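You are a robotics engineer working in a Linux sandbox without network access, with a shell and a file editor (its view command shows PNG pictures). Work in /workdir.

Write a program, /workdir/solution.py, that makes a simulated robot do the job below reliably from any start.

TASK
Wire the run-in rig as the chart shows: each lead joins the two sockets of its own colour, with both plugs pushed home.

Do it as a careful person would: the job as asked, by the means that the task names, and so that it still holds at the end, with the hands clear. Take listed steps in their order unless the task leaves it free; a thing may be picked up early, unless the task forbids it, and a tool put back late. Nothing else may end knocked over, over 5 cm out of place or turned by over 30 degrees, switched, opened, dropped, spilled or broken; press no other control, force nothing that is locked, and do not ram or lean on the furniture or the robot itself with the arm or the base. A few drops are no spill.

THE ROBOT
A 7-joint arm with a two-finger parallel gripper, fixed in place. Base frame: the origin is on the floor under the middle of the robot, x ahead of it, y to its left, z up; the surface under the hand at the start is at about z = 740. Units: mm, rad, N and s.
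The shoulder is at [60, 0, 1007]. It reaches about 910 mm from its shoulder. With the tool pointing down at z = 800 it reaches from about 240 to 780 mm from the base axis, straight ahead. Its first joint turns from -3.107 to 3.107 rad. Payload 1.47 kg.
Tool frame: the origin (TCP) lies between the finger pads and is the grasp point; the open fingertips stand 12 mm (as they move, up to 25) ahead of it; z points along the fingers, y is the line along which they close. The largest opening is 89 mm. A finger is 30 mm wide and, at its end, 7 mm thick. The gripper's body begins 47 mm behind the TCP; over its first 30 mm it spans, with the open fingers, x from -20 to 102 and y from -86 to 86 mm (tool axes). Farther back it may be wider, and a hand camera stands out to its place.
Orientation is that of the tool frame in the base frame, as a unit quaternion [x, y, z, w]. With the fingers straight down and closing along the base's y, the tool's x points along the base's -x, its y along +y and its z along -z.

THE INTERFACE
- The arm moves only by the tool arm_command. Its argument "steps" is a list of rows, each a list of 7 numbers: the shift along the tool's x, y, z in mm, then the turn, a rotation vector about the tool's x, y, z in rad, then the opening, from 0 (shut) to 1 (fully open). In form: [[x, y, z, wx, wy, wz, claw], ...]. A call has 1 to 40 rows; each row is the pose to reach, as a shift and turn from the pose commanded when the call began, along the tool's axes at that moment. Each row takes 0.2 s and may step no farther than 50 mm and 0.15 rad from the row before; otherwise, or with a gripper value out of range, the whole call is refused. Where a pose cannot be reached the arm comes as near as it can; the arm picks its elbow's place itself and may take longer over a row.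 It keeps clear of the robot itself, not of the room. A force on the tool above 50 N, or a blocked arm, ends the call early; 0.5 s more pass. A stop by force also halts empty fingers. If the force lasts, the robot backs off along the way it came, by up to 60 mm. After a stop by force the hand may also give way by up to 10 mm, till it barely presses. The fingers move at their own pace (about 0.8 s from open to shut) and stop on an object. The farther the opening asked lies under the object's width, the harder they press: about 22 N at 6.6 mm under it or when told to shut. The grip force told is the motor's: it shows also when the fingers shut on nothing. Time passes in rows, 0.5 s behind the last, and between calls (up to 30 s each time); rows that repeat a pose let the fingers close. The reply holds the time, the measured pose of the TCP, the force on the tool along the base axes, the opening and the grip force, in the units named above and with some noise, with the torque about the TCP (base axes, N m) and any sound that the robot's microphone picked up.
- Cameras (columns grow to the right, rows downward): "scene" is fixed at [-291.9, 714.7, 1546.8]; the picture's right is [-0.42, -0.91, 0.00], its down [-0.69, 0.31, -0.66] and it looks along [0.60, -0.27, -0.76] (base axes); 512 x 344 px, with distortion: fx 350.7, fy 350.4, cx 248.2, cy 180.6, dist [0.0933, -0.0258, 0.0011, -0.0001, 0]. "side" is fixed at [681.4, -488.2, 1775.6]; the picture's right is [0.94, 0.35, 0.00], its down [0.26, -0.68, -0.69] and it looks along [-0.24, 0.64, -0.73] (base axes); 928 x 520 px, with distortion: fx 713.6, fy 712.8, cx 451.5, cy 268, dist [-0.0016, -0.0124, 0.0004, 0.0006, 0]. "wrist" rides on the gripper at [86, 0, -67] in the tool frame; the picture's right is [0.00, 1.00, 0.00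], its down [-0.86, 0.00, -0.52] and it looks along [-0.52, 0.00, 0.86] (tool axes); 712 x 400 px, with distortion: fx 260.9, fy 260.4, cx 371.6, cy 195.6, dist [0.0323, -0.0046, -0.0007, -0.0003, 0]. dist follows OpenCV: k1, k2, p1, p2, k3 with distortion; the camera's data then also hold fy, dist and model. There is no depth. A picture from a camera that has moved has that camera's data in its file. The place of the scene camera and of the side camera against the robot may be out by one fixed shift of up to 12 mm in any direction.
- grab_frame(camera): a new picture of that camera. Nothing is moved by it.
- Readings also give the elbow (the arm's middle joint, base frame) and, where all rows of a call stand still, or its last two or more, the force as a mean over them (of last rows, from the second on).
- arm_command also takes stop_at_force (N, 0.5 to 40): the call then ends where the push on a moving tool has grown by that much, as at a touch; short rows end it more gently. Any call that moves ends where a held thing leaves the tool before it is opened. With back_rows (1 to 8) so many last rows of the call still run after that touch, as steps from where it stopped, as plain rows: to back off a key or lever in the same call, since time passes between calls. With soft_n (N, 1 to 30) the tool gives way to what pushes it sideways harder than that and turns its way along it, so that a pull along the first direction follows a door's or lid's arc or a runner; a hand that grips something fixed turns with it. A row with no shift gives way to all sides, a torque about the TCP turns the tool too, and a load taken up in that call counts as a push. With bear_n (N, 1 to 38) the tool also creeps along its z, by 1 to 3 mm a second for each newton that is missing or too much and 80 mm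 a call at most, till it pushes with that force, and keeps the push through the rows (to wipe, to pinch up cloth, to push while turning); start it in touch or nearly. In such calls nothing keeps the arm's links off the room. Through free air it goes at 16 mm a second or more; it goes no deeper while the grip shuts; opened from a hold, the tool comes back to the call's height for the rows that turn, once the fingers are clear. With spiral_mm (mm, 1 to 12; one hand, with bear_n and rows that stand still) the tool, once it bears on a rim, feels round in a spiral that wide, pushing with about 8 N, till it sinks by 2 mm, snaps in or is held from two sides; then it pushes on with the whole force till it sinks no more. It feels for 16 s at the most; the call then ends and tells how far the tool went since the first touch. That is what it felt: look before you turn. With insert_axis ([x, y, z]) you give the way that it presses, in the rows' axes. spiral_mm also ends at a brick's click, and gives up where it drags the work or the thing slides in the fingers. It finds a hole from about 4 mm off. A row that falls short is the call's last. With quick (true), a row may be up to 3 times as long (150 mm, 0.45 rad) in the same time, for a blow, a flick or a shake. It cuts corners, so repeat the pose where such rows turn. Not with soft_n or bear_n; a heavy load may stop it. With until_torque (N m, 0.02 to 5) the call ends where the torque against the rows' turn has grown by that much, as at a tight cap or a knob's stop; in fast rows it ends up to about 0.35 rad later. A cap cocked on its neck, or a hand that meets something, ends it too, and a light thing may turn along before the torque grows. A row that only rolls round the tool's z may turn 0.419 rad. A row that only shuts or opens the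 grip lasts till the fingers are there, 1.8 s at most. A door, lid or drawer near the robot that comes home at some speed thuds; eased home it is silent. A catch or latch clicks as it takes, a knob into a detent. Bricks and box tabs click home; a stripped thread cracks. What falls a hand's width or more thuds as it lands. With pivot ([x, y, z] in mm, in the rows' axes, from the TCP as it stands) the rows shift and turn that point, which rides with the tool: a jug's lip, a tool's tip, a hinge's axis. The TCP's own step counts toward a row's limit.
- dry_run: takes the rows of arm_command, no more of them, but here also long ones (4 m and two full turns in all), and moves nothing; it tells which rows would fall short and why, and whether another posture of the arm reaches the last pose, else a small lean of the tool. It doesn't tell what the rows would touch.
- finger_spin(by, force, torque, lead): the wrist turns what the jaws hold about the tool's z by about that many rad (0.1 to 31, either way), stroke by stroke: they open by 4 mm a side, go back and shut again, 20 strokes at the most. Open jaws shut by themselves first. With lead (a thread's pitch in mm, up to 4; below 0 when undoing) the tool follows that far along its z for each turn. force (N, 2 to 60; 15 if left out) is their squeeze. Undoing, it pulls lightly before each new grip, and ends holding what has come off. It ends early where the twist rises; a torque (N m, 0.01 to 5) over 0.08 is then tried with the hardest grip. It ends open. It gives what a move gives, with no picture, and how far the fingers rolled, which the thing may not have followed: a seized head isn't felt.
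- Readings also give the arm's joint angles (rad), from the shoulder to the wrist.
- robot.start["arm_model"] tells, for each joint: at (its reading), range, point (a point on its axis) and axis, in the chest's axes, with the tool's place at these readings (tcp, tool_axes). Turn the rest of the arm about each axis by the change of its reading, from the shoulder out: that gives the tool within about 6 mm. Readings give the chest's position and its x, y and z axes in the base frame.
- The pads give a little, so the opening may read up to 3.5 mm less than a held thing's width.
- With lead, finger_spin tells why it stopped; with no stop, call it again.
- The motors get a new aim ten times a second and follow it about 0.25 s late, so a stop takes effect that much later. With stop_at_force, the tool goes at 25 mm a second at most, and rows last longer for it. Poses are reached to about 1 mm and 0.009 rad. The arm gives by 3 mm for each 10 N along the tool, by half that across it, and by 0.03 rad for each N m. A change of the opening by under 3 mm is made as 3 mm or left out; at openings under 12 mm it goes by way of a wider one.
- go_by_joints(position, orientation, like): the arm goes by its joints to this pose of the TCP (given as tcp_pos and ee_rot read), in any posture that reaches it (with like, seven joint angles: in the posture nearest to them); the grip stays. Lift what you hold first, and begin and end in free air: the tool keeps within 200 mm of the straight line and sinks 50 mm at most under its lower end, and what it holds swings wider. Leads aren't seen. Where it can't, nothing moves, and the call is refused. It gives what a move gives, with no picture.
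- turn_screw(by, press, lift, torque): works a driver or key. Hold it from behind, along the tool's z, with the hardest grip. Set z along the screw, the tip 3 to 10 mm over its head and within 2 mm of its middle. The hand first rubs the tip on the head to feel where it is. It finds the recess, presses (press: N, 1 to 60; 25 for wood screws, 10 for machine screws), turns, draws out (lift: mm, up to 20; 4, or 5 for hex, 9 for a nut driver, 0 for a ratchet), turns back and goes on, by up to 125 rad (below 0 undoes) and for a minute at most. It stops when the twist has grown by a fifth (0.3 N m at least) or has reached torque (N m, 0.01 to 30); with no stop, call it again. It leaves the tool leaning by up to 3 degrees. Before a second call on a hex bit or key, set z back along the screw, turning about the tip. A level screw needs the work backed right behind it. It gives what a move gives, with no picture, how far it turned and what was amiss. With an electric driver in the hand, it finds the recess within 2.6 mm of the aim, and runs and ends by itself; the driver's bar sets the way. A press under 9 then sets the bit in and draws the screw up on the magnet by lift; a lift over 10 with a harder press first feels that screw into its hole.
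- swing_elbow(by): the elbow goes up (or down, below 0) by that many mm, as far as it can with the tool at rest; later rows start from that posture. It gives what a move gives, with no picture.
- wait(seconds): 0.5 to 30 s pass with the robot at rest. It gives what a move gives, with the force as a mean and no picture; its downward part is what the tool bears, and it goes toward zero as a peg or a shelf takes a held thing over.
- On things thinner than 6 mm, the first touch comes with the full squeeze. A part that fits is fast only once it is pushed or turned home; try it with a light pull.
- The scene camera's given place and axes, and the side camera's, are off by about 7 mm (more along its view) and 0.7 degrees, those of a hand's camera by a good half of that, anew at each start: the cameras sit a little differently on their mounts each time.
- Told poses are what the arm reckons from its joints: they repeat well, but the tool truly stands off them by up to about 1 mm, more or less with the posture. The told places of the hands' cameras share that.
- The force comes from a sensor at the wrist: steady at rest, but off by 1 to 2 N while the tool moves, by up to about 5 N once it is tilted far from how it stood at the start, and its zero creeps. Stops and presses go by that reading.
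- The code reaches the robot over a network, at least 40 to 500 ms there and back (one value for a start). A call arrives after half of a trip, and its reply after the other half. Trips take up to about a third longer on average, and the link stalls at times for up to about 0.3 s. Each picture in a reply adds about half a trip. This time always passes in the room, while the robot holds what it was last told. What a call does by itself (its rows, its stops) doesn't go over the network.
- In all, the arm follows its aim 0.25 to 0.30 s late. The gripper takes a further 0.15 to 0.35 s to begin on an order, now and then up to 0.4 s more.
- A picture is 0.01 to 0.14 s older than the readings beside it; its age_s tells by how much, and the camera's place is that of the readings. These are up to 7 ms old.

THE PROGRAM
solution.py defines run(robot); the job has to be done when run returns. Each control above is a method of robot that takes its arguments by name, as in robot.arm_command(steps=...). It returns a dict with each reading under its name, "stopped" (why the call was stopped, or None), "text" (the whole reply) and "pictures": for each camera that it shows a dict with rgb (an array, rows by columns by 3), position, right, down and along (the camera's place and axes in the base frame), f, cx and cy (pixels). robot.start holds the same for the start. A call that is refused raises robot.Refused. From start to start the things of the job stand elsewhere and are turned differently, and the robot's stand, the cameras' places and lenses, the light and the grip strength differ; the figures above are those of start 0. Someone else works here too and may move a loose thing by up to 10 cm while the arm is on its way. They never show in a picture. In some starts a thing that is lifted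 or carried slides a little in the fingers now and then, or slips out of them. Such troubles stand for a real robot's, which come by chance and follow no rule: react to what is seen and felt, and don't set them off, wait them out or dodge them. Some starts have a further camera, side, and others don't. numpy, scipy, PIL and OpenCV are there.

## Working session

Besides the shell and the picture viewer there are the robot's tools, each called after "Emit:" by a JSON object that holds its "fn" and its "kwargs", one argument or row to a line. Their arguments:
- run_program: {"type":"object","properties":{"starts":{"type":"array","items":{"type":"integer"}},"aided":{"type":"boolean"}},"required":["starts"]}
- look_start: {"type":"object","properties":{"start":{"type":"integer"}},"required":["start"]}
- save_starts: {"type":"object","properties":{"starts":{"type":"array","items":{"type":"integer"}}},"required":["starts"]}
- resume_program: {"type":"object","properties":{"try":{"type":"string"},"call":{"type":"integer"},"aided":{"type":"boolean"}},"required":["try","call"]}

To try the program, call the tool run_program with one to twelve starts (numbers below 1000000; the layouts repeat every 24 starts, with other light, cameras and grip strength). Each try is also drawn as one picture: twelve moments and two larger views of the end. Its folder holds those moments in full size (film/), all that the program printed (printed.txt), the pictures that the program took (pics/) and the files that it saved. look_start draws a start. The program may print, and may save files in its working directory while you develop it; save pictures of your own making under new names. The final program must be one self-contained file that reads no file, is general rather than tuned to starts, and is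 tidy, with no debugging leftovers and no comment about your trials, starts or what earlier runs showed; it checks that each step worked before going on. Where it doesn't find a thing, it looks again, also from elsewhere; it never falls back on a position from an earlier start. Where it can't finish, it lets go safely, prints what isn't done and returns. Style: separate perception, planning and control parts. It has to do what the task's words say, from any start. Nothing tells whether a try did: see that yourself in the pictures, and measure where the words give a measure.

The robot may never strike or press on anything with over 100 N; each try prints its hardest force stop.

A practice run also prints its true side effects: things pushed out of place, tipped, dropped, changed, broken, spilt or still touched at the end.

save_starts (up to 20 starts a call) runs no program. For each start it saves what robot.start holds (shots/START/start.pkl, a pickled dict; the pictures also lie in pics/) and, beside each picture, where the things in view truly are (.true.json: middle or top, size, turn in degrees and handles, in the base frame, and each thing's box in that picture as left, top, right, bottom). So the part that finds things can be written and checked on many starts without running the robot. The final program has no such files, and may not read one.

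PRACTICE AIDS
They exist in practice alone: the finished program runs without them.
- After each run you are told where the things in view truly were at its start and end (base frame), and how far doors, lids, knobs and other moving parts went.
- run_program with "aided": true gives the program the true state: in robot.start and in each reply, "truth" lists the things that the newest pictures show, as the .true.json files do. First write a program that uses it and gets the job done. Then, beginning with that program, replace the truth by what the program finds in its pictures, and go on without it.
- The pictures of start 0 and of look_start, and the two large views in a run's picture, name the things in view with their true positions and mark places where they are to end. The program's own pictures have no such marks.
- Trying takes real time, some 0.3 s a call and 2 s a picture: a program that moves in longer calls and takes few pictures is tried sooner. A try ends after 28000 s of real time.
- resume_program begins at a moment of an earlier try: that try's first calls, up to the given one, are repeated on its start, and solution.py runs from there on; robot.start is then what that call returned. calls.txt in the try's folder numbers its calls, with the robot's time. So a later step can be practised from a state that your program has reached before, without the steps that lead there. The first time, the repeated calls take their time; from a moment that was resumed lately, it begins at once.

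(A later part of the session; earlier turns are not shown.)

View /workdir/runs/047_start621/film.png

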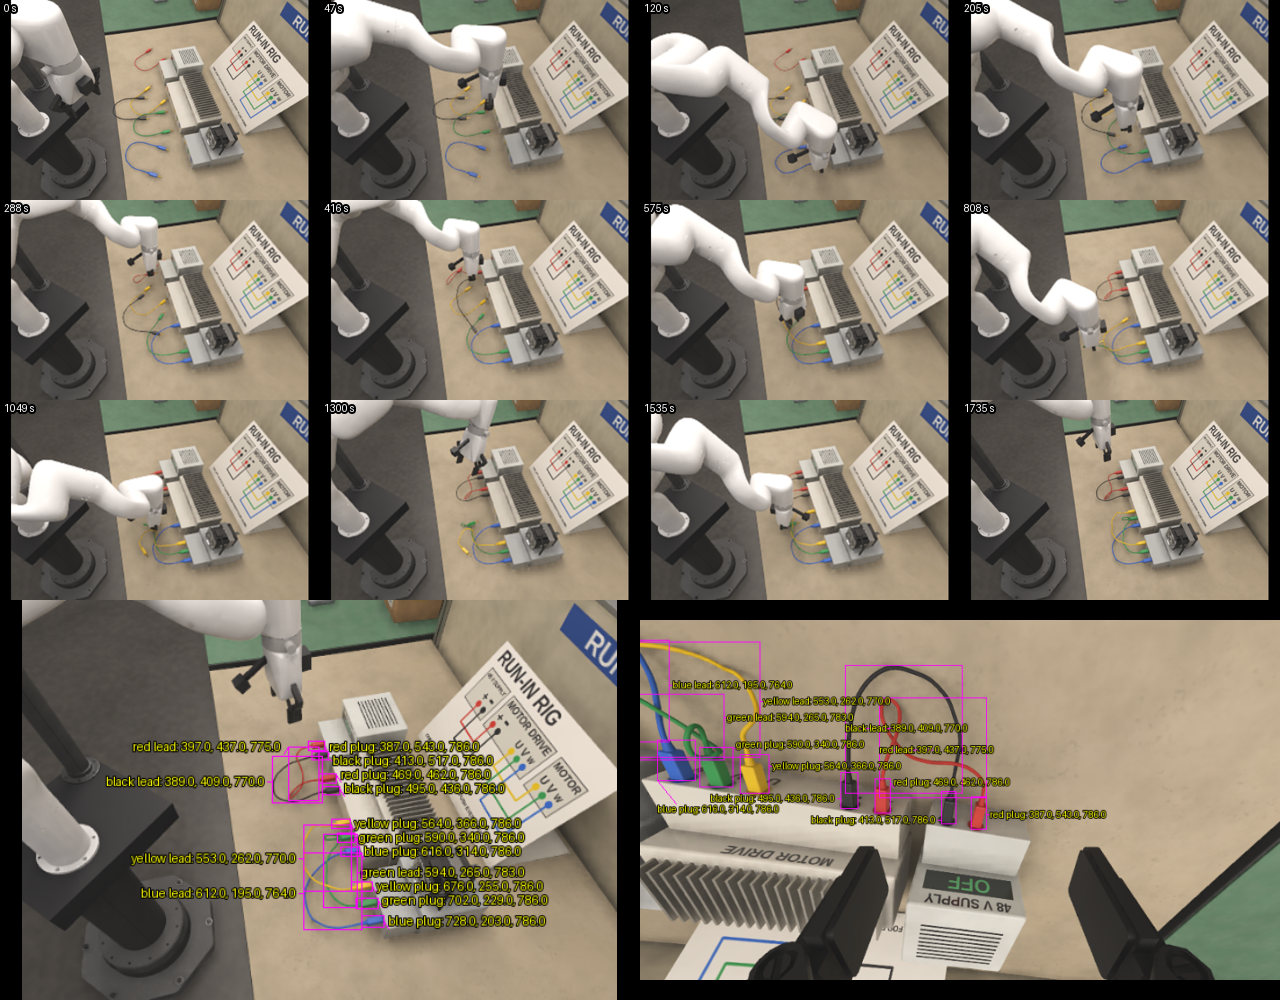

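View /workdir/runs/047_start616/film.png

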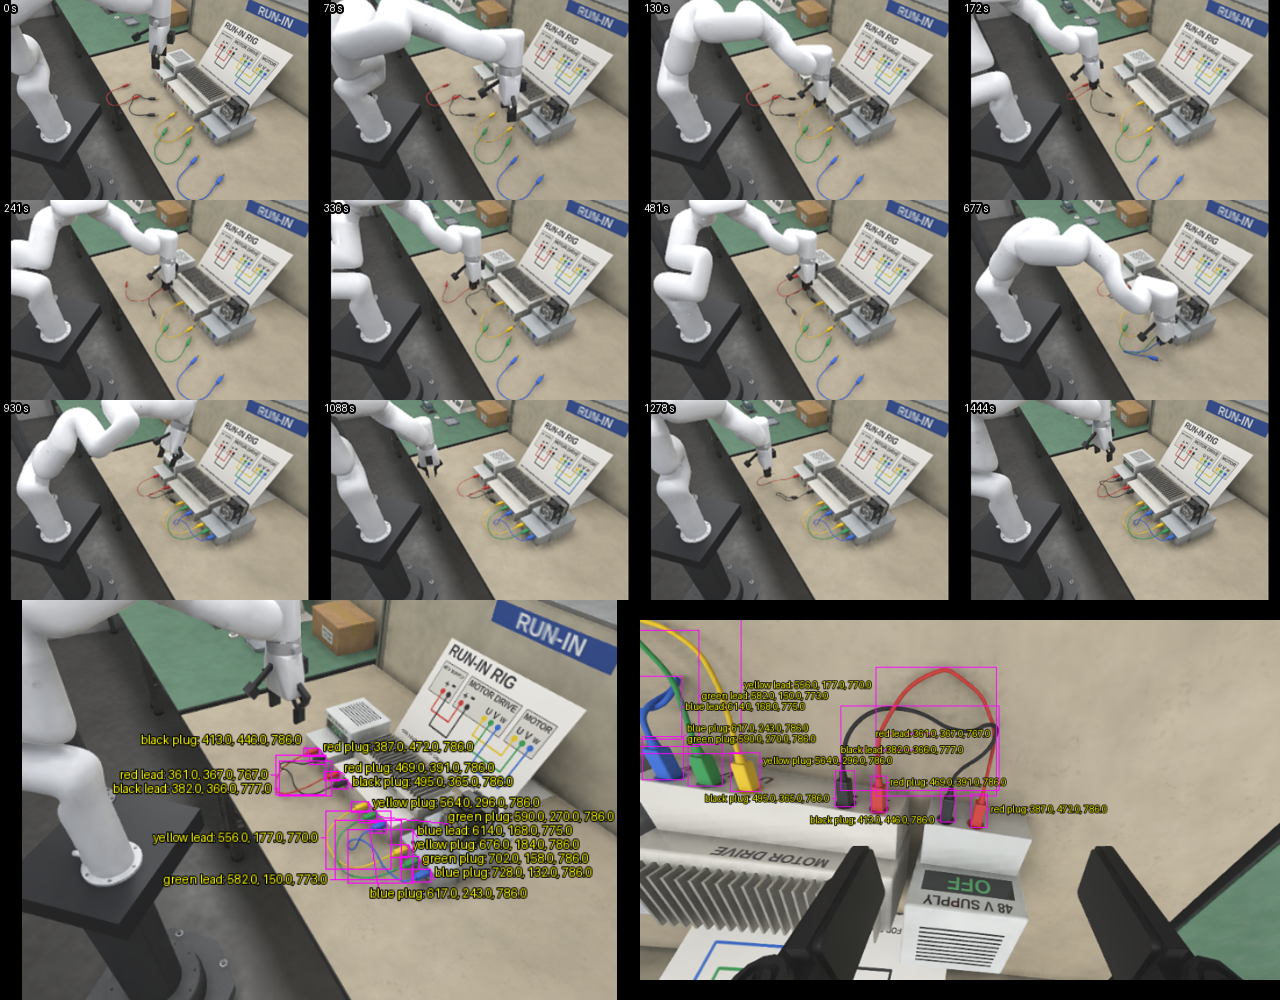

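View /workdir/runs/047_start623/film.png

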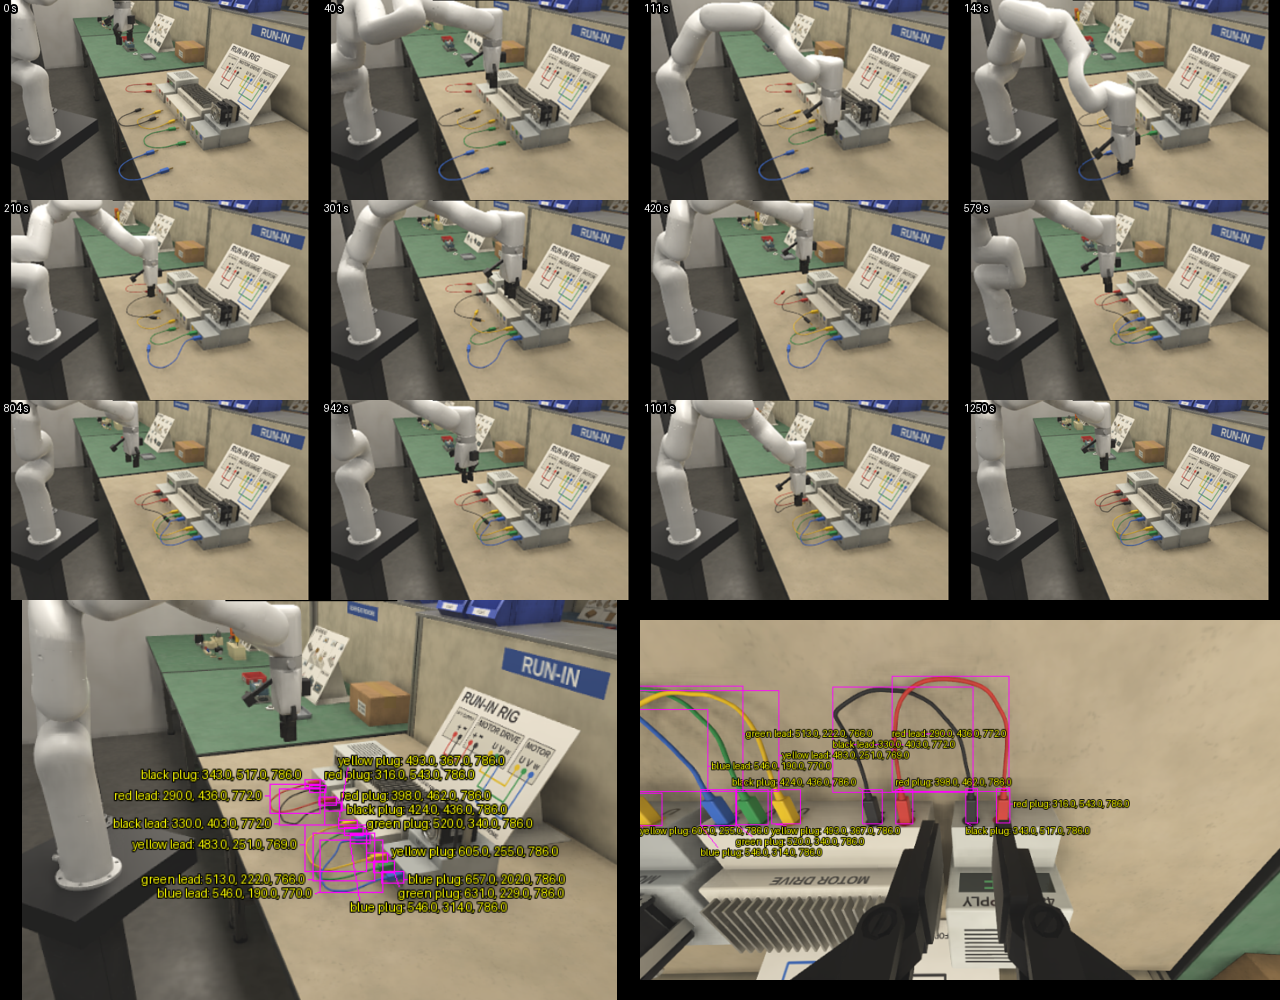

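```bash
cd /workdir && cmp solution.py tmp/solution_final_046.py && echo same; for d in runs/046_* runs/047_*; do echo "== $d"; ls $d | tr '\n' ' '; echo; grep -ciE "thud|left the tool|leaves the tool|slipped" $d/calls.txt; done; head -20 runs/047_start621/calls.txt
```

```text
same
== runs/046_start608
calls.txt film film.png pics printed.txt solution.py 
0
== runs/046_start609
calls.txt film film.png pics printed.txt solution.py 
0
== runs/046_start610
calls.txt film film.png pics printed.txt solution.py 
0
== runs/046_start611
calls.txt film film.png pics printed.txt solution.py 
0
== runs/046_start612
calls.txt film film.png pics printed.txt solution.py 
0
== runs/046_start613
calls.txt film film.png pics printed.txt solution.py 
0
== runs/046_start614
calls.txt film film.png pics printed.txt solution.py 
0
== runs/046_start615
calls.txt film film.png pics printed.txt solution.py 
0
== runs/047_start616
calls.txt film film.png pics printed.txt solution.py 
0
== runs/047_start617
calls.txt film film.png pics printed.txt solution.py 
0
== runs/047_start618
calls.txt film film.png pics printed.txt solution.py 
0
== runs/047_start619
calls.txt film film.png pics printed.txt solution.py 
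0
== runs/047_start620
calls.txt film film.png pics printed.txt solution.py 
0
== runs/047_start621
calls.txt film film.png pics printed.txt solution.py 
0
== runs/047_start622
calls.txt film film.png pics printed.txt solution.py 
0
== runs/047_start623
calls.txt film film.png pics printed.txt solution.py 
0
1 2.8 s arm_command
2 4.0 s arm_command
3 4.3 s grab_frame
4 7.4 s arm_command
5 8.8 s arm_command
6 10.0 s swing_elbow
7 10.3 s grab_frame
8 14.1 s arm_command
9 15.3 s arm_command
10 18.7 s go_by_joints
11 20.0 s arm_command
12 21.6 s arm_command
13 21.8 s grab_frame
14 27.4 s arm_command
15 29.2 s arm_command
16 30.8 s arm_command
17 31.1 s grab_frame
18 35.5 s arm_command
19 37.2 s arm_command
20 38.9 s arm_command
```

```bash
cd /workdir && grep -n "raise \|print(" solution.py; echo; cat runs/046_*/printed.txt runs/047_*/printed.txt | sed -E 's/(red|black|yellow|green|blue)/X/' | sort | uniq -c; for d in runs/046_* runs/047_*; do echo "$d $(grep -c 'Trying again' $d/printed.txt) $(cmp -s $d/solution.py solution.py && echo final)"; done
python3 - <<'E'
import numpy as np
ends={616:[(387,472),(469,391),(413,446),(495,365),(564,296),(676,184),(590,270),(702,158),(617,243),(728,132)],
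617:[(316,614),(398,533),(343,588),(424,506),(493,437),(605,326),(520,411),(631,299),(546,385),(657,273)],
618:[(246,543),(327,462),(272,517),(353,436),(422,367),(534,255),(449,340),(561,229),(475,314),(587,202)],
619:[(352,578),(433,497),(378,552),(460,471),(529,402),(641,290),(555,375),(667,264),(581,349),(693,238)],
620:[(423,508),(504,427),(449,482),(530,400),(599,331),(711,219),(626,305),(737,193),(652,279),(764,167)],
621:[(387,543),(469,462),(413,517),(495,436),(564,366),(676,255),(590,340),(702,229),(616,314),(728,203)],
622:[(316,543),(398,462),(343,517),(424,436),(493,366),(605,255),(520,340),(631,229),(546,314),(657,203)],
623:[(316,543),(398,462),(343,517),(424,436),(493,367),(605,255),(520,340),(631,229),(546,314),(657,202)]}
for k,p in ends.items():
    p=np.array(p,float); d=p.sum(1)/2**.5; s=(p[:,0]-p[:,1])/2**.5
    print(k,'depth spread %.1f'%np.ptp(d),'along',np.round(s-s[0]).astype(int))
E
```

```text
1516:            raise Setback("could not get over a plug")
1537:                raise Setback(f"a {expected.colour} plug is not where it was seen")
1544:        raise Setback(f"no way to grip a {plug.colour} plug")
1565:        raise Setback(f"missed a {colour} plug")
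1579:            raise Setback("a plug slipped out of the fingers")
1621:            raise Setback(f"no way to take the {colour} lead")
1827:                print("Trying again:", setback)
1845:    print("Not done: " + "; ".join(undone) if undone else "All ten plugs are home.")

     16 All ten plugs are home.
     23 Trying again: a X plug is not where it was seen
      8 Trying again: missed a X plug
      1 Trying again: no way to grip a X plug
runs/046_start608 0 final
runs/046_start609 0 final
runs/046_start610 1 final
runs/046_start611 0 final
runs/046_start612 9 final
runs/046_start613 0 final
runs/046_start614 0 final
runs/046_start615 0 final
runs/047_start616 5 final
runs/047_start617 0 final
runs/047_start618 1 final
runs/047_start619 0 final
runs/047_start620 0 final
runs/047_start621 7 final
runs/047_start622 0 final
runs/047_start623 9 final
616 depth spread 0.7 along [  0 115  37 152 250 408 286 445 325 482]
617 depth spread 0.7 along [  0 115  37 153 250 408 288 445 325 482]
618 depth spread 0.7 along [  0 115  37 151 249 407 287 445 324 482]
619 depth spread 0.7 along [  0 115  37 152 250 408 287 445 324 482]
620 depth spread 0.7 along [  0 115  37 152 250 408 287 445 324 482]
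621 depth spread 0.7 along [  0 115  37 152 250 408 287 445 324 482]
622 depth spread 0.7 along [  0 115  37 152 250 408 288 445 325 482]
623 depth spread 0.7 along [  0 115  37 152 250 408 288 445 325 482]
```

Emit:
{"fn": "run_program", "kwargs": {
  "starts": [624,625,626,627,628,629,630,631],
  "aided": false
}}

```text
start 624: the program ran to its end; ended at 823 s after 279 calls; force stops 0; side effects: none; picture: runs/048_start624/film.png
truly, at the start (base frame, mm): red lead middle [74.0, 641.0, 743.0]; red plug middle [58.0, 751.0, 746.0], turned -23.0 degrees; red plug middle [165.0, 706.0, 746.0], turned -23.0 degrees; black lead middle [121.0, 495.0, 743.0]; black plug middle [211.0, 562.0, 746.0], turned -84.0 degrees; black plug middle [223.0, 447.0, 747.0], turned -85.0 degrees; yellow lead middle [212.0, 413.0, 743.0]; yellow plug middle [262.0, 513.0, 746.0], turned -58.0 degrees; yellow plug middle [324.0, 415.0, 746.0], turned -58.0 degrees; green lead middle [324.0, 295.0, 743.0]; green plug middle [365.0, 400.0, 746.0], turned -53.0 degrees; green plug middle [435.0, 307.0, 746.0], turned -53.0 degrees; blue lead middle [553.0, 83.0, 743.0]; blue plug middle [585.0, 190.0, 746.0], turned -48.0 degrees; blue plug middle [663.0, 104.0, 746.0], turned -48.0 degrees
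truly, at the end (base frame, mm): red lead middle [220.0, 507.0, 772.0]; red plug middle [246.0, 614.0, 786.0], turned -45.0 degrees; red plug middle [327.0, 533.0, 786.0], turned -45.0 degrees; black lead middle [247.0, 481.0, 770.0]; black plug middle [272.0, 588.0, 786.0], turned -45.0 degrees; black plug middle [353.0, 506.0, 786.0], turned -45.0 degrees; yellow lead middle [414.0, 317.0, 774.0]; yellow plug middle [423.0, 437.0, 786.0], turned -45.0 degrees; yellow plug middle [534.0, 325.0, 786.0], turned -45.0 degrees; green lead middle [441.0, 292.0, 770.0]; green plug middle [449.0, 411.0, 786.0], turned -45.0 degrees; green plug middle [561.0, 299.0, 786.0], turned -45.0 degrees; blue lead middle [467.0, 265.0, 772.0]; blue plug middle [475.0, 385.0, 786.0], turned -45.0 degrees; blue plug middle [587.0, 273.0, 786.0], turned -45.0 degrees
All ten plugs are home.

start 625: the simulator could not run this start; take another

start 626: the simulator could not run this start; take another

start 627: the simulator could not run this start; take another

start 628: the simulator could not run this start; take another

start 629: the simulator could not run this start; take another

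start 630: the simulator could not run this start; take another

start 631: the simulator could not run this start; take another
```

```bash
cd /workdir && cmp solution.py tmp/solution_final_046.py && echo same; df -h /workdir /tmp | cat; du -sh runs; for d in runs/048_*; do echo "== $d: $(ls $d | tr '\n' ' ')"; [ -f $d/calls.txt ] && tail -1 $d/calls.txt; [ -f $d/printed.txt ] && cat $d/printed.txt; done; uptime; ps aux --sort=-%cpu | head -5
```

```text
same
Filesystem      Size  Used Avail Use% Mounted on
/dev/vda        252G  6.4G   75G   8% /
/dev/vda        252G  6.4G   75G   8% /
4.6G	runs
== runs/048_start624: calls.txt film film.png pics printed.txt solution.py 
279 822.5 s arm_command
All ten plugs are home.
== runs/048_start625: pics printed.txt solution.py 
== runs/048_start626: pics printed.txt solution.py 
Trying again: missed a red plug
== runs/048_start627: pics printed.txt solution.py 
== runs/048_start628: pics printed.txt solution.py 
== runs/048_start629: pics printed.txt solution.py 
== runs/048_start630: pics printed.txt solution.py 
== runs/048_start631: pics printed.txt solution.py 
 03:19:14 up 22:05,  0 users,  load average: 0.09, 3.91, 10.61
USER       PID %CPU %MEM    VSZ   RSS TTY      STAT START   TIME COMMAND
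agent    15808  3.3  0.0   5872  3152 ?        S    03:19   0:00 bash /dev/fd/3
root        51  2.6  0.0      0     0 ?        S    Dec26  34:51 [kswapd0]
root         1  0.5  0.3  67564 14868 ?        S<Ll Dec26   7:40 /process_api --firecracker-init --addr 0.0.0.0:2024 --max-ws-buffer-size 32768 --block-local-connections --log-vsock-port 5002 --control-vsock-port 5001 --listen-vsock-port 2024 --tcp-readiness-only --auth-required
```

View /workdir/runs/048_start624/film.png

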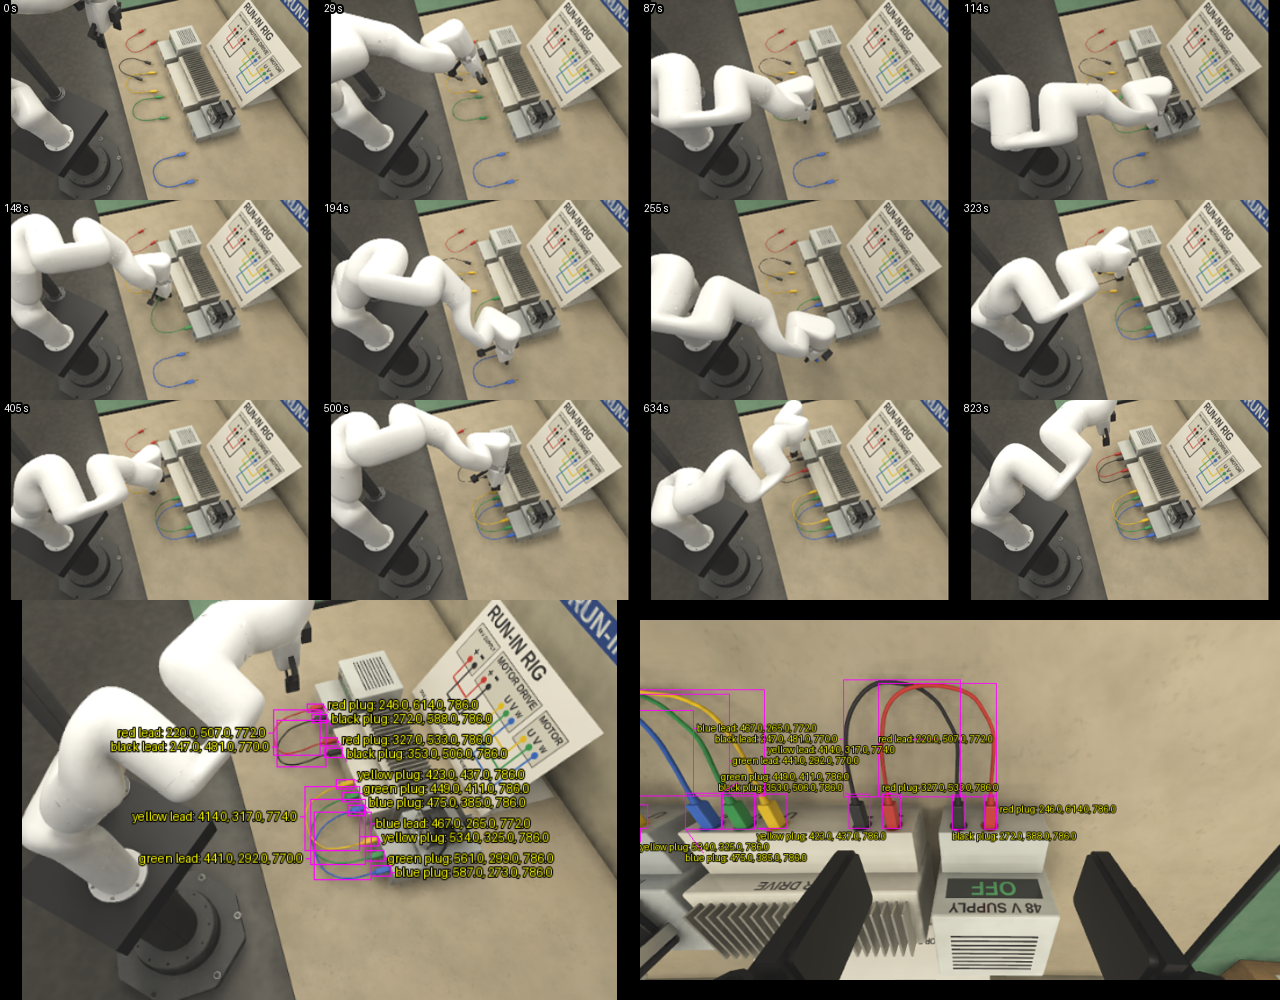

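```bash
cd /workdir && free -m; nproc; for d in runs/047_start617 runs/047_start621 runs/048_*; do n=$(ls $d/pics | grep -c png); f=$(ls -tr $d/pics | head -1); l=$(ls -t $d/pics | head -1); echo "$d pics=$n first=$(stat -c %y $d/pics/$f | cut -c12-19) last=$(stat -c %y $d/pics/$l | cut -c12-19) ($l) sol=$(stat -c %y $d/solution.py | cut -c12-19) printed=$(stat -c %y $d/printed.txt | cut -c12-19)"; done
```

```text
               total        used        free      shared  buff/cache   available
Mem:            3984         348        3680          13         159        3636
Swap:              0           0           0
2
runs/047_start617 pics=49 first=00:00:00 last=00:00:00 (000_scene.json) sol=00:51:33 printed=01:12:16
runs/047_start621 pics=115 first=00:00:00 last=00:00:00 (000_scene.json) sol=00:52:04 printed=01:37:03
runs/048_start624 pics=47 first=00:00:00 last=00:00:00 (000_scene.json) sol=01:40:54 printed=03:12:25
runs/048_start625 pics=41 first=00:00:00 last=00:00:00 (000_scene.json) sol=01:40:50 printed=01:40:51
runs/048_start626 pics=42 first=00:00:00 last=00:00:00 (000_scene.json) sol=01:40:52 printed=01:52:25
runs/048_start627 pics=42 first=00:00:00 last=00:00:00 (000_scene.json) sol=01:40:53 printed=01:40:53
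runs/048_start628 pics=39 first=00:00:00 last=00:00:00 (000_scene.json) sol=01:40:25 printed=01:40:25
runs/048_start629 pics=40 first=00:00:00 last=00:00:00 (000_scene.json) sol=01:40:25 printed=01:40:25
runs/048_start630 pics=40 first=00:00:00 last=00:00:00 (000_scene.json) sol=01:40:23 printed=01:40:24
runs/048_start631 pics=38 first=00:00:00 last=00:00:00 (000_scene.json) sol=01:40:26 printed=01:40:27
```

```bash
cd /workdir && (setsid nohup bash -c 'for i in $(seq 1 400); do echo "$(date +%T) avail=$(free -m | awk "/Mem/{print \$7}") $(ps -eo rss,comm --sort=-rss | awk "NR>1 && NR<6 {printf \"%s:%d \", \$2, \$1/1024}")"; sleep 5; done' > tmp/mem.log 2>&1 & echo $! > tmp/mem.pid); grep -n "^class \|cached_property\|lru_cache\|\.append(.*view\|self\.views\|self\.seen" solution.py | head -50
```

```text
82:class Pose:
174:class View:
267:class Rig:
394:                seen.append((n, k, view.project(centre)))
491:            samples.append((view, pixels[keep], own[keep], weight[keep]))
550:class Plug:
648:                plugs.append(Plug(colour, pose, score, view, ignore))
769:class Bench:
778:        self.seated, self.loose, self.views = set(), [], []
811:        self.views = [(view, ignore)] + self.views[:7]
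850:        for view, ignore in self.views:
888:class Kinematics:
958:@functools.lru_cache(maxsize=None)
989:class Grip:
1015:class Pick:
1026:class Planner:
1213:        @functools.lru_cache(maxsize=None)
1229:        @functools.lru_cache(maxsize=None)
1304:class Setback(Exception):
1308:class Arm:
1394:class Wiring:
1488:                views.append(view)
```

Emit:
{"fn": "run_program", "kwargs": {
  "starts": [649,650,655],
  "aided": false
}}

```text
start 649: the program ran to its end; ended at 795 s after 318 calls; force stops 0; side effects: none; picture: runs/049_start649/film.png
truly, at the start (base frame, mm): red lead middle [175.0, 447.0, 744.0]; red plug middle [116.0, 553.0, 746.0], turned 1.0 degrees; red plug middle [237.0, 531.0, 746.0], turned 2.0 degrees; black lead middle [207.0, 475.0, 743.0]; black plug middle [211.0, 588.0, 746.0], turned -34.0 degrees; black plug middle [306.0, 522.0, 746.0], turned -33.0 degrees; yellow lead middle [307.0, 411.0, 743.0]; yellow plug middle [368.0, 512.0, 746.0], turned -70.0 degrees; yellow plug middle [407.0, 403.0, 746.0], turned -70.0 degrees; green lead middle [308.0, 260.0, 742.0]; green plug middle [323.0, 371.0, 747.0], turned -39.0 degrees; green plug middle [414.0, 299.0, 746.0], turned -39.0 degrees; blue lead middle [579.0, 188.0, 743.0]; blue plug middle [659.0, 266.0, 746.0], turned -76.0 degrees; blue plug middle [686.0, 154.0, 746.0], turned -76.0 degrees
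truly, at the end (base frame, mm): red lead middle [255.0, 542.0, 773.0]; red plug middle [281.0, 649.0, 786.0], turned -45.0 degrees; red plug middle [363.0, 568.0, 786.0], turned -45.0 degrees; black lead middle [282.0, 516.0, 771.0]; black plug middle [308.0, 623.0, 786.0], turned -45.0 degrees; black plug middle [389.0, 542.0, 786.0], turned -45.0 degrees; yellow lead middle [461.0, 345.0, 775.0]; yellow plug middle [458.0, 472.0, 786.0], turned -45.0 degrees; yellow plug middle [570.0, 361.0, 786.0], turned -45.0 degrees; green lead middle [477.0, 327.0, 770.0]; green plug middle [484.0, 446.0, 786.0], turned -45.0 degrees; green plug middle [596.0, 334.0, 786.0], turned -45.0 degrees; blue lead middle [503.0, 300.0, 772.0]; blue plug middle [511.0, 420.0, 786.0], turned -45.0 degrees; blue plug middle [622.0, 308.0, 786.0], turned -45.0 degrees
All ten plugs are home.

start 650: the program ran to its end; ended at 754 s after 285 calls; force stops 0; side effects: none; picture: runs/049_start650/film.png
truly, at the start (base frame, mm): red lead middle [233.0, 336.0, 743.0]; red plug middle [267.0, 442.0, 746.0], turned -49.0 degrees; red plug middle [344.0, 355.0, 746.0], turned -49.0 degrees; black lead middle [327.0, 185.0, 744.0]; black plug middle [338.0, 296.0, 746.0], turned -34.0 degrees; black plug middle [430.0, 228.0, 746.0], turned -37.0 degrees; yellow lead middle [393.0, 180.0, 743.0]; yellow plug middle [420.0, 289.0, 746.0], turned -44.0 degrees; yellow plug middle [502.0, 207.0, 746.0], turned -45.0 degrees; green lead middle [445.0, 53.0, 743.0]; green plug middle [509.0, 144.0, 746.0], turned -67.0 degrees; green plug middle [556.0, 38.0, 746.0], turned -67.0 degrees; blue lead middle [748.0, -46.0, 743.0]; blue plug middle [758.0, 65.0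, 746.0], turned -36.0 degrees; blue plug middle [852.0, -3.0, 746.0], turned -36.0 degrees
truly, at the end (base frame, mm): red lead middle [326.0, 331.0, 774.0]; red plug middle [352.0, 437.0, 786.0], turned -45.0 degrees; red plug middle [433.0, 356.0, 786.0], turned -45.0 degrees; black lead middle [350.0, 321.0, 770.0]; black plug middle [459.0, 330.0, 786.0], turned -45.0 degrees; black plug middle [378.0, 411.0, 786.0], turned -45.0 degrees; yellow lead middle [520.0, 141.0, 772.0]; yellow plug middle [529.0, 260.0, 786.0], turned -45.0 degrees; yellow plug middle [640.0, 149.0, 786.0], turned -45.0 degrees; green lead middle [548.0, 115.0, 770.0]; green plug middle [555.0, 234.0, 786.0], turned -45.0 degrees; green plug middle [667.0, 123.0, 786.0], turned -45.0 degrees; blue lead middle [573.0, 88.0, 775.0]; blue plug middle [581.0, 208.0, 786.0], turned -45.0 degrees; blue plug middle [693.0, 96.0, 786.0], turned -45.0 degrees
All ten plugs are home.

start 655: the program ran to its end; ended at 753 s after 325 calls; force stops 0; side effects: none; picture: runs/049_start655/film.png
truly, at the start (base frame, mm): red lead middle [192.0, 342.0, 743.0]; red plug middle [145.0, 443.0, 746.0], turned -6.0 degrees; red plug middle [260.0, 431.0, 746.0], turned -6.0 degrees; black lead middle [412.0, 192.0, 743.0]; black plug middle [371.0, 294.0, 746.0], turned -10.0 degrees; black plug middle [485.0, 280.0, 746.0], turned -12.0 degrees; yellow lead middle [439.0, 221.0, 744.0]; yellow plug middle [457.0, 332.0, 746.0], turned -40.0 degrees; yellow plug middle [545.0, 256.0, 746.0], turned -39.0 degrees; green lead middle [548.0, 102.0, 743.0]; green plug middle [577.0, 210.0, 746.0], turned -46.0 degrees; green plug middle [657.0, 126.0, 746.0], turned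 -46.0 degrees; blue lead middle [714.0, -29.0, 743.0]; blue plug middle [700.0, 82.0, 746.0], turned -24.0 degrees; blue plug middle [806.0, 34.0, 746.0], turned -24.0 degrees
truly, at the end (base frame, mm): red lead middle [404.0, 435.0, 829.0]; red plug middle [387.0, 472.0, 786.0], turned -45.0 degrees; red plug middle [468.0, 391.0, 786.0], turned -45.0 degrees; black lead middle [388.0, 339.0, 771.0]; black plug middle [413.0, 446.0, 786.0], turned -45.0 degrees; black plug middle [495.0, 365.0, 786.0], turned -44.0 degrees; yellow lead middle [556.0, 177.0, 771.0]; yellow plug middle [564.0, 296.0, 786.0], turned -45.0 degrees; yellow plug middle [676.0, 184.0, 786.0], turned -45.0 degrees; green lead middle [583.0, 151.0, 770.0]; green plug middle [590.0, 270.0, 786.0], turned -45.0 degrees; green plug middle [702.0, 158.0, 786.0], turned -45.0 degrees; blue lead middle [608.0, 123.0, 774.0]; blue plug middle [616.0, 243.0, 786.0], turned -45.0 degrees; blue plug middle [728.0, 132.0, 786.0], turned -45.0 degrees
Trying again: a yellow plug is not where it was seen
All ten plugs are home.
```

```bash
cd /workdir && kill $(cat tmp/mem.pid) 2>/dev/null; awk 'NR%10==1' tmp/mem.log; echo; sort -t= -k2 -n tmp/mem.log | head -3; sed -n 174,265p solution.py; sed -n 955,987p solution.py; sed -n 1205,1250p solution.py
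```

```text
bash: line 317: setsid: command not found

bash: line 317: setsid: command not found
class View:
    """A picture of the hand camera, with the tool's pose and opening when it was taken."""

    def __init__(self, picture, tool, opening, mount):
        self.rgb = np.asarray(picture["rgb"], np.float32)
        self.shape = self.rgb.shape[:2]
        self.focal = np.array([picture["f"], picture.get("fy", picture["f"])], float)
        self.centre = np.array([picture["cx"], picture["cy"]], float)
        self.matrix = np.r_[np.c_[np.diag(self.focal), self.centre], [UP]]
        self.dist = np.array(picture.get("dist", np.zeros(5)), float)
        pixels = np.indices(self.shape, np.float32)[::-1].reshape(2, -1, 1).transpose(1, 2, 0).copy()
        self.undistorted = cv2.undistortPoints(pixels, self.matrix, self.dist, P=self.matrix).reshape(*self.shape, 2)
        axes = np.array([picture["right"], picture["down"], picture["along"]], float).T
        self.told = Pose(picture["position"], Rotation.from_matrix(axes).as_matrix())
        self.tool, self.opening = tool, opening
        self.set_mount(mount)

    def set_mount(self, mount):
        """Corrects the told place of the camera by a shift and turn in its own axes."""
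        self.camera = self.told.nudged(mount)

    def project(self, points):
        local = self.camera.to_local(points)
        flat = np.clip(local[..., :2] / np.maximum(local[..., 2:], 1e-3), -2.2, 2.2)
        x, y = flat[..., 0], flat[..., 1]
        k1, k2, p1, p2, k3 = self.dist
        r2 = np.minimum(x * x + y * y, 4.0)
        gain = 1 + r2 * (k1 + r2 * (k2 + r2 * k3))
        u = x * gain + 2 * p1 * x * y + p2 * (r2 + 2 * x * x)
        v = y * gain + p1 * (r2 + 2 * y * y) + 2 * p2 * x * y
        return np.stack([u, v], -1) * self.focal + self.centre

    def on_plane(self, pixels, point, normal=UP):
        pixels = np.asarray(pixels, float)
        flat = cv2.undistortPoints(pixels.reshape(-1, 1, 2), self.matrix, self.dist)[:, 0]
        rays = np.c_[flat, np.ones(len(flat))] @ self.camera.R.T
        reach = (np.asarray(point) - self.camera.p) @ normal / (rays @ normal + 1e-12)
        reach = np.where(reach > 0, np.minimum(reach, 1e4), 1e4)
        return (self.camera.p + rays * reach[:, None]).reshape(pixels.shape[:-1] + (3,))

    def pixel_size(self, points):
        return self.camera.to_local(points)[..., 2] / self.focal[0]

    def shows(self, points, margin=0.0):
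        pixels = self.project(points)
        limit = np.array(self.shape[::-1]) - 1 - margin
        return np.all((pixels >= margin) & (pixels <= limit), -1) & (self.pixel_size(points) > 0)

    def sample(self, points, image=None):
        return read(self.rgb if image is None else image, self.project(points))

    def cover(self, frame, boxes):
        """Mask of the pixels covered by boxes given in a frame."""
        mask = np.zeros(self.shape, np.uint8)
        for box in boxes:
            lines = [np.linspace(a, b, 17) for a, b in itertools.combinations(corners(box), 2)]
            local = self.camera.to_local(frame.to_base(np.concatenate(lines)))
            local = local[local[:, 2] > 8]
            if len(local) > 2:
                pixels = local[:, :2] / local[:, 2:] * self.focal + self.centre
                cv2.fillConvexPoly(mask, cv2.convexHull(np.round(8 * pixels).astype(np.int32)), 1, shift=3)
        return cv2.remap(mask, self.undistorted, None, cv2.INTER_NEAREST, borderMode=cv2.BORDER_REPLICATE) > 0

    def segment(self, bench_colour):
        """Per pixel: how much it looks like each lead colour, and whether the hand hides it.

        The crisp maps, for outlines on the bench, leave broad shadows out of black.
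        """
        r, g, b = np.moveaxis((cv2.GaussianBlur(self.rgb, (0, 0), 0.5) + 4) / (bench_colour + 4), -1, 0)
        maps = {"red": ramp((r - g - np.maximum(g - b, 0)) / r, 0.10, 0.42),
                "green": ramp((g - r - np.maximum(b - g, 0)) / g, 0.10, 0.40),
                "blue": ramp((b - np.maximum(r, g)) / b, 0.17, 0.40),
                "yellow": ramp((np.minimum(r, g) - b) / g, 0.12, 0.42)}
        coloured = ramp(np.max(list(maps.values()), 0), 0.1, 0.5)
        shadows = np.clip(ndimage.grey_closing(ndimage.gaussian_filter(r, 2), 61), 0.75, 1)
        self.maps, self.crisp = (dict(maps, black=ramp((1.5 * r - 0.5 * b) / light, 0.60, 0.40) * (1 - coloured))
                                 for light in (1, shadows))
        self.bench_colour = bench_colour
        self.hidden = self.cover(self.tool, hand_boxes(self.opening)[:-1])


def bench_colour_in(view, rig=None):
    """The bench's colour in this light: in front of the rig or, lacking that, the commonest warm tone."""
    if rig is None:
        pixels = view.rgb[::3, ::3].reshape(-1, 3) + 1
        warmth = np.log(pixels[:, 0] / pixels[:, 2])
        warm = pixels[(warmth > 0.12) & (warmth < 0.6) & (pixels[:, 1] > 0.5 * np.percentile(pixels[:, 1], 95))]
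        return np.median(warm if len(warm) > 200 else pixels, 0)
    ahead, left = np.meshgrid(np.arange(-200, -40, 5.0), np.arange(-300, 300, 5.0))
    points = rig.frame.to_base(np.stack([ahead, left, 0 * ahead], -1).reshape(-1, 3))
    return np.median(view.sample(points[view.shows(points)]), 0)

        return min(postures, key=lambda posture: self.effort(posture, present), default=None)


@functools.lru_cache(maxsize=None)
def hand_points(opening):
    return np.concatenate([grid(*(np.linspace(low, high, 3) for low, high in box)) for box in hand_boxes(opening)])


def hand_clearance(tool, opening, spheres):
    """The least distance of the hand, with the slot between its fingers, from rows of centre and radius."""
    if not len(spheres):
        return np.inf
    local, half = tool.to_local(spheres[:, :3]), opening / 2 + 7
    slot = ((-15, 15), (-half, half), (-50, finger_reach(opening)))
    return min(np.min(box_distance(local, box) - spheres[:, 3]) for box in hand_boxes(opening) + [slot])


def plug_spheres(poses):
    along = np.array([[x, 0, 0] for x in (-28, -21, -13, -3, 7, 16, 22, 28)], float)
    radii = [3.3, 4.7, 7, 7, 7, 2, 2, 2]
    return np.array([np.c_[pose.to_base(along), radii] for pose in poses]).reshape(-1, 4)


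def cord_spheres(rig, socket):
    """Where the cord of a seated plug is likely to hang, up to the middle of the lead's loop."""
    span = SOCKETS[sum(rig.sockets_of(SOCKETS[socket][0])) - socket][1] - SOCKETS[socket][1]
    radius, lengths = abs(span) / 2, np.arange(8, CORD_LENGTH / 2 + 8, 11)
    straight = np.minimum(lengths, (CORD_LENGTH - np.pi * radius) / 2)
    angles = (lengths - straight) / radius
    points = np.c_[BOOT_END - straight - radius * np.sin(angles), span / 2 * (1 - np.cos(angles)),
                   -40 * ramp(lengths, 0, 130) ** 1.5]
    return np.c_[rig.seat(socket).to_base(points), 3 + lengths / 12]


        def options(left, taken):
            for (n, k), pair in pairing.items():
                if n in left and k not in taken:
                    first = all(SOCKETS[other][0] != plugs[n].colour for other in taken)
                    cost = pair * first + sum(blocked[n][other] for other in taken) + sum(under[n][m] for m in left)
                    yield cost + rest(left - {n}, taken | {k}), n, k

        @functools.lru_cache(maxsize=None)
        def rest(left, taken):
            return min((cost for cost, _, _ in options(left, taken)), default=0.0)

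        moves = [(cost + now[n] + 2 * self.failed_sockets.count(k), n, k)
                 for cost, n, k in options(frozenset(range(len(plugs))), frozenset())]
        return (plugs[min(moves)[1]], min(moves)[2]) if moves else None

    def plan_pick(self, grips, socket, joints, loyalty=0.0):
        """The best of these grips on a plug that is bound for a socket, as a pick; None if none will do.

        loyalty is the cost of a pick over which the hand does not yet hover.
        """
        rig, kinematics, best = self.bench.rig, self.kinematics, None
        below = kinematics.forward(joints).shifted(-HOVER_HEIGHT * UP)

        @functools.lru_cache(maxsize=None)
        def at_socket(lean):
            return kinematics.postures(tool_pose(rig.seat(socket).p + 20 * UP, rig.heading, lean))

        for grip in grips:
            if grip.cost >= (HOPELESS if best is None else min(best.cost, HOPELESS)):
                break
            for lean in (lean for lean in grip.leans() if lean >= grip.least_lean):
                tool = grip.tool(lean)
                postures = kinematics.postures(tool) if self.clears_rig(tool, grip.opening) else []
                for posture in postures:
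                    onward = [other for other in at_socket(lean) if kinematics.connected(posture, other)]
                    direct = bool(onward) and grip.part == "body"
                    ready = kinematics.same_side(joints, posture) and below.near(tool, 25, 0.3)
                    cost = grip.cost + 5 * (lean - grip.least_lean) + loyalty * (not ready)
                    cost += kinematics.effort(posture, joints)
                    cost += kinematics.effort(onward[0], posture) if direct else 3.5 * (grip.part == "body")
                    if best is None or cost < best.cost:
                        best = Pick(grip, tool, posture, direct, ready, cost)
                if postures:
                    break
        return best
```

View /workdir/runs/049_start655/film.png

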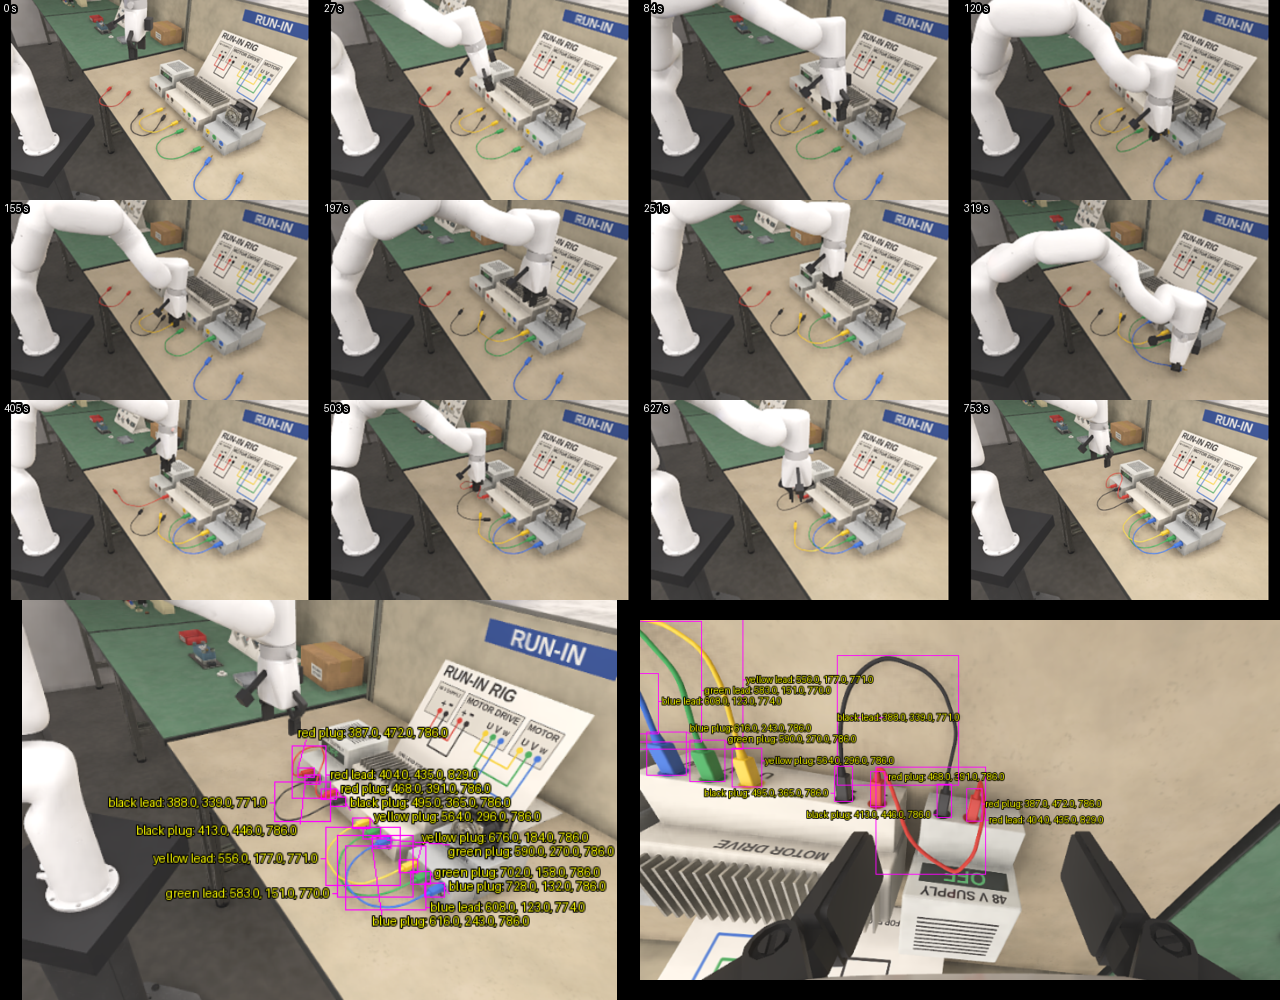

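```bash
cd /workdir && cat > tmp/mem.sh <<'E'
for i in $(seq 1 420); do
  echo "$(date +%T) avail=$(free -m | awk '/Mem/{print $7}') $(ps -eo rss,comm --sort=-rss | awk 'NR>1 && NR<7 {printf "%s:%d ", $2, $1/1024}')"
  sleep 5
done
E
nohup bash tmp/mem.sh > tmp/mem.log 2>&1 &
echo $! > tmp/mem.pid; sleep 7; cat tmp/mem.log
```

```text
03:40:08 avail=3625 python3.13:16 process_api:14 bash:4 ps:3 bash:3 
03:40:13 avail=3626 python3.13:17 process_api:14 bash:4 ps:3 bash:3 
```

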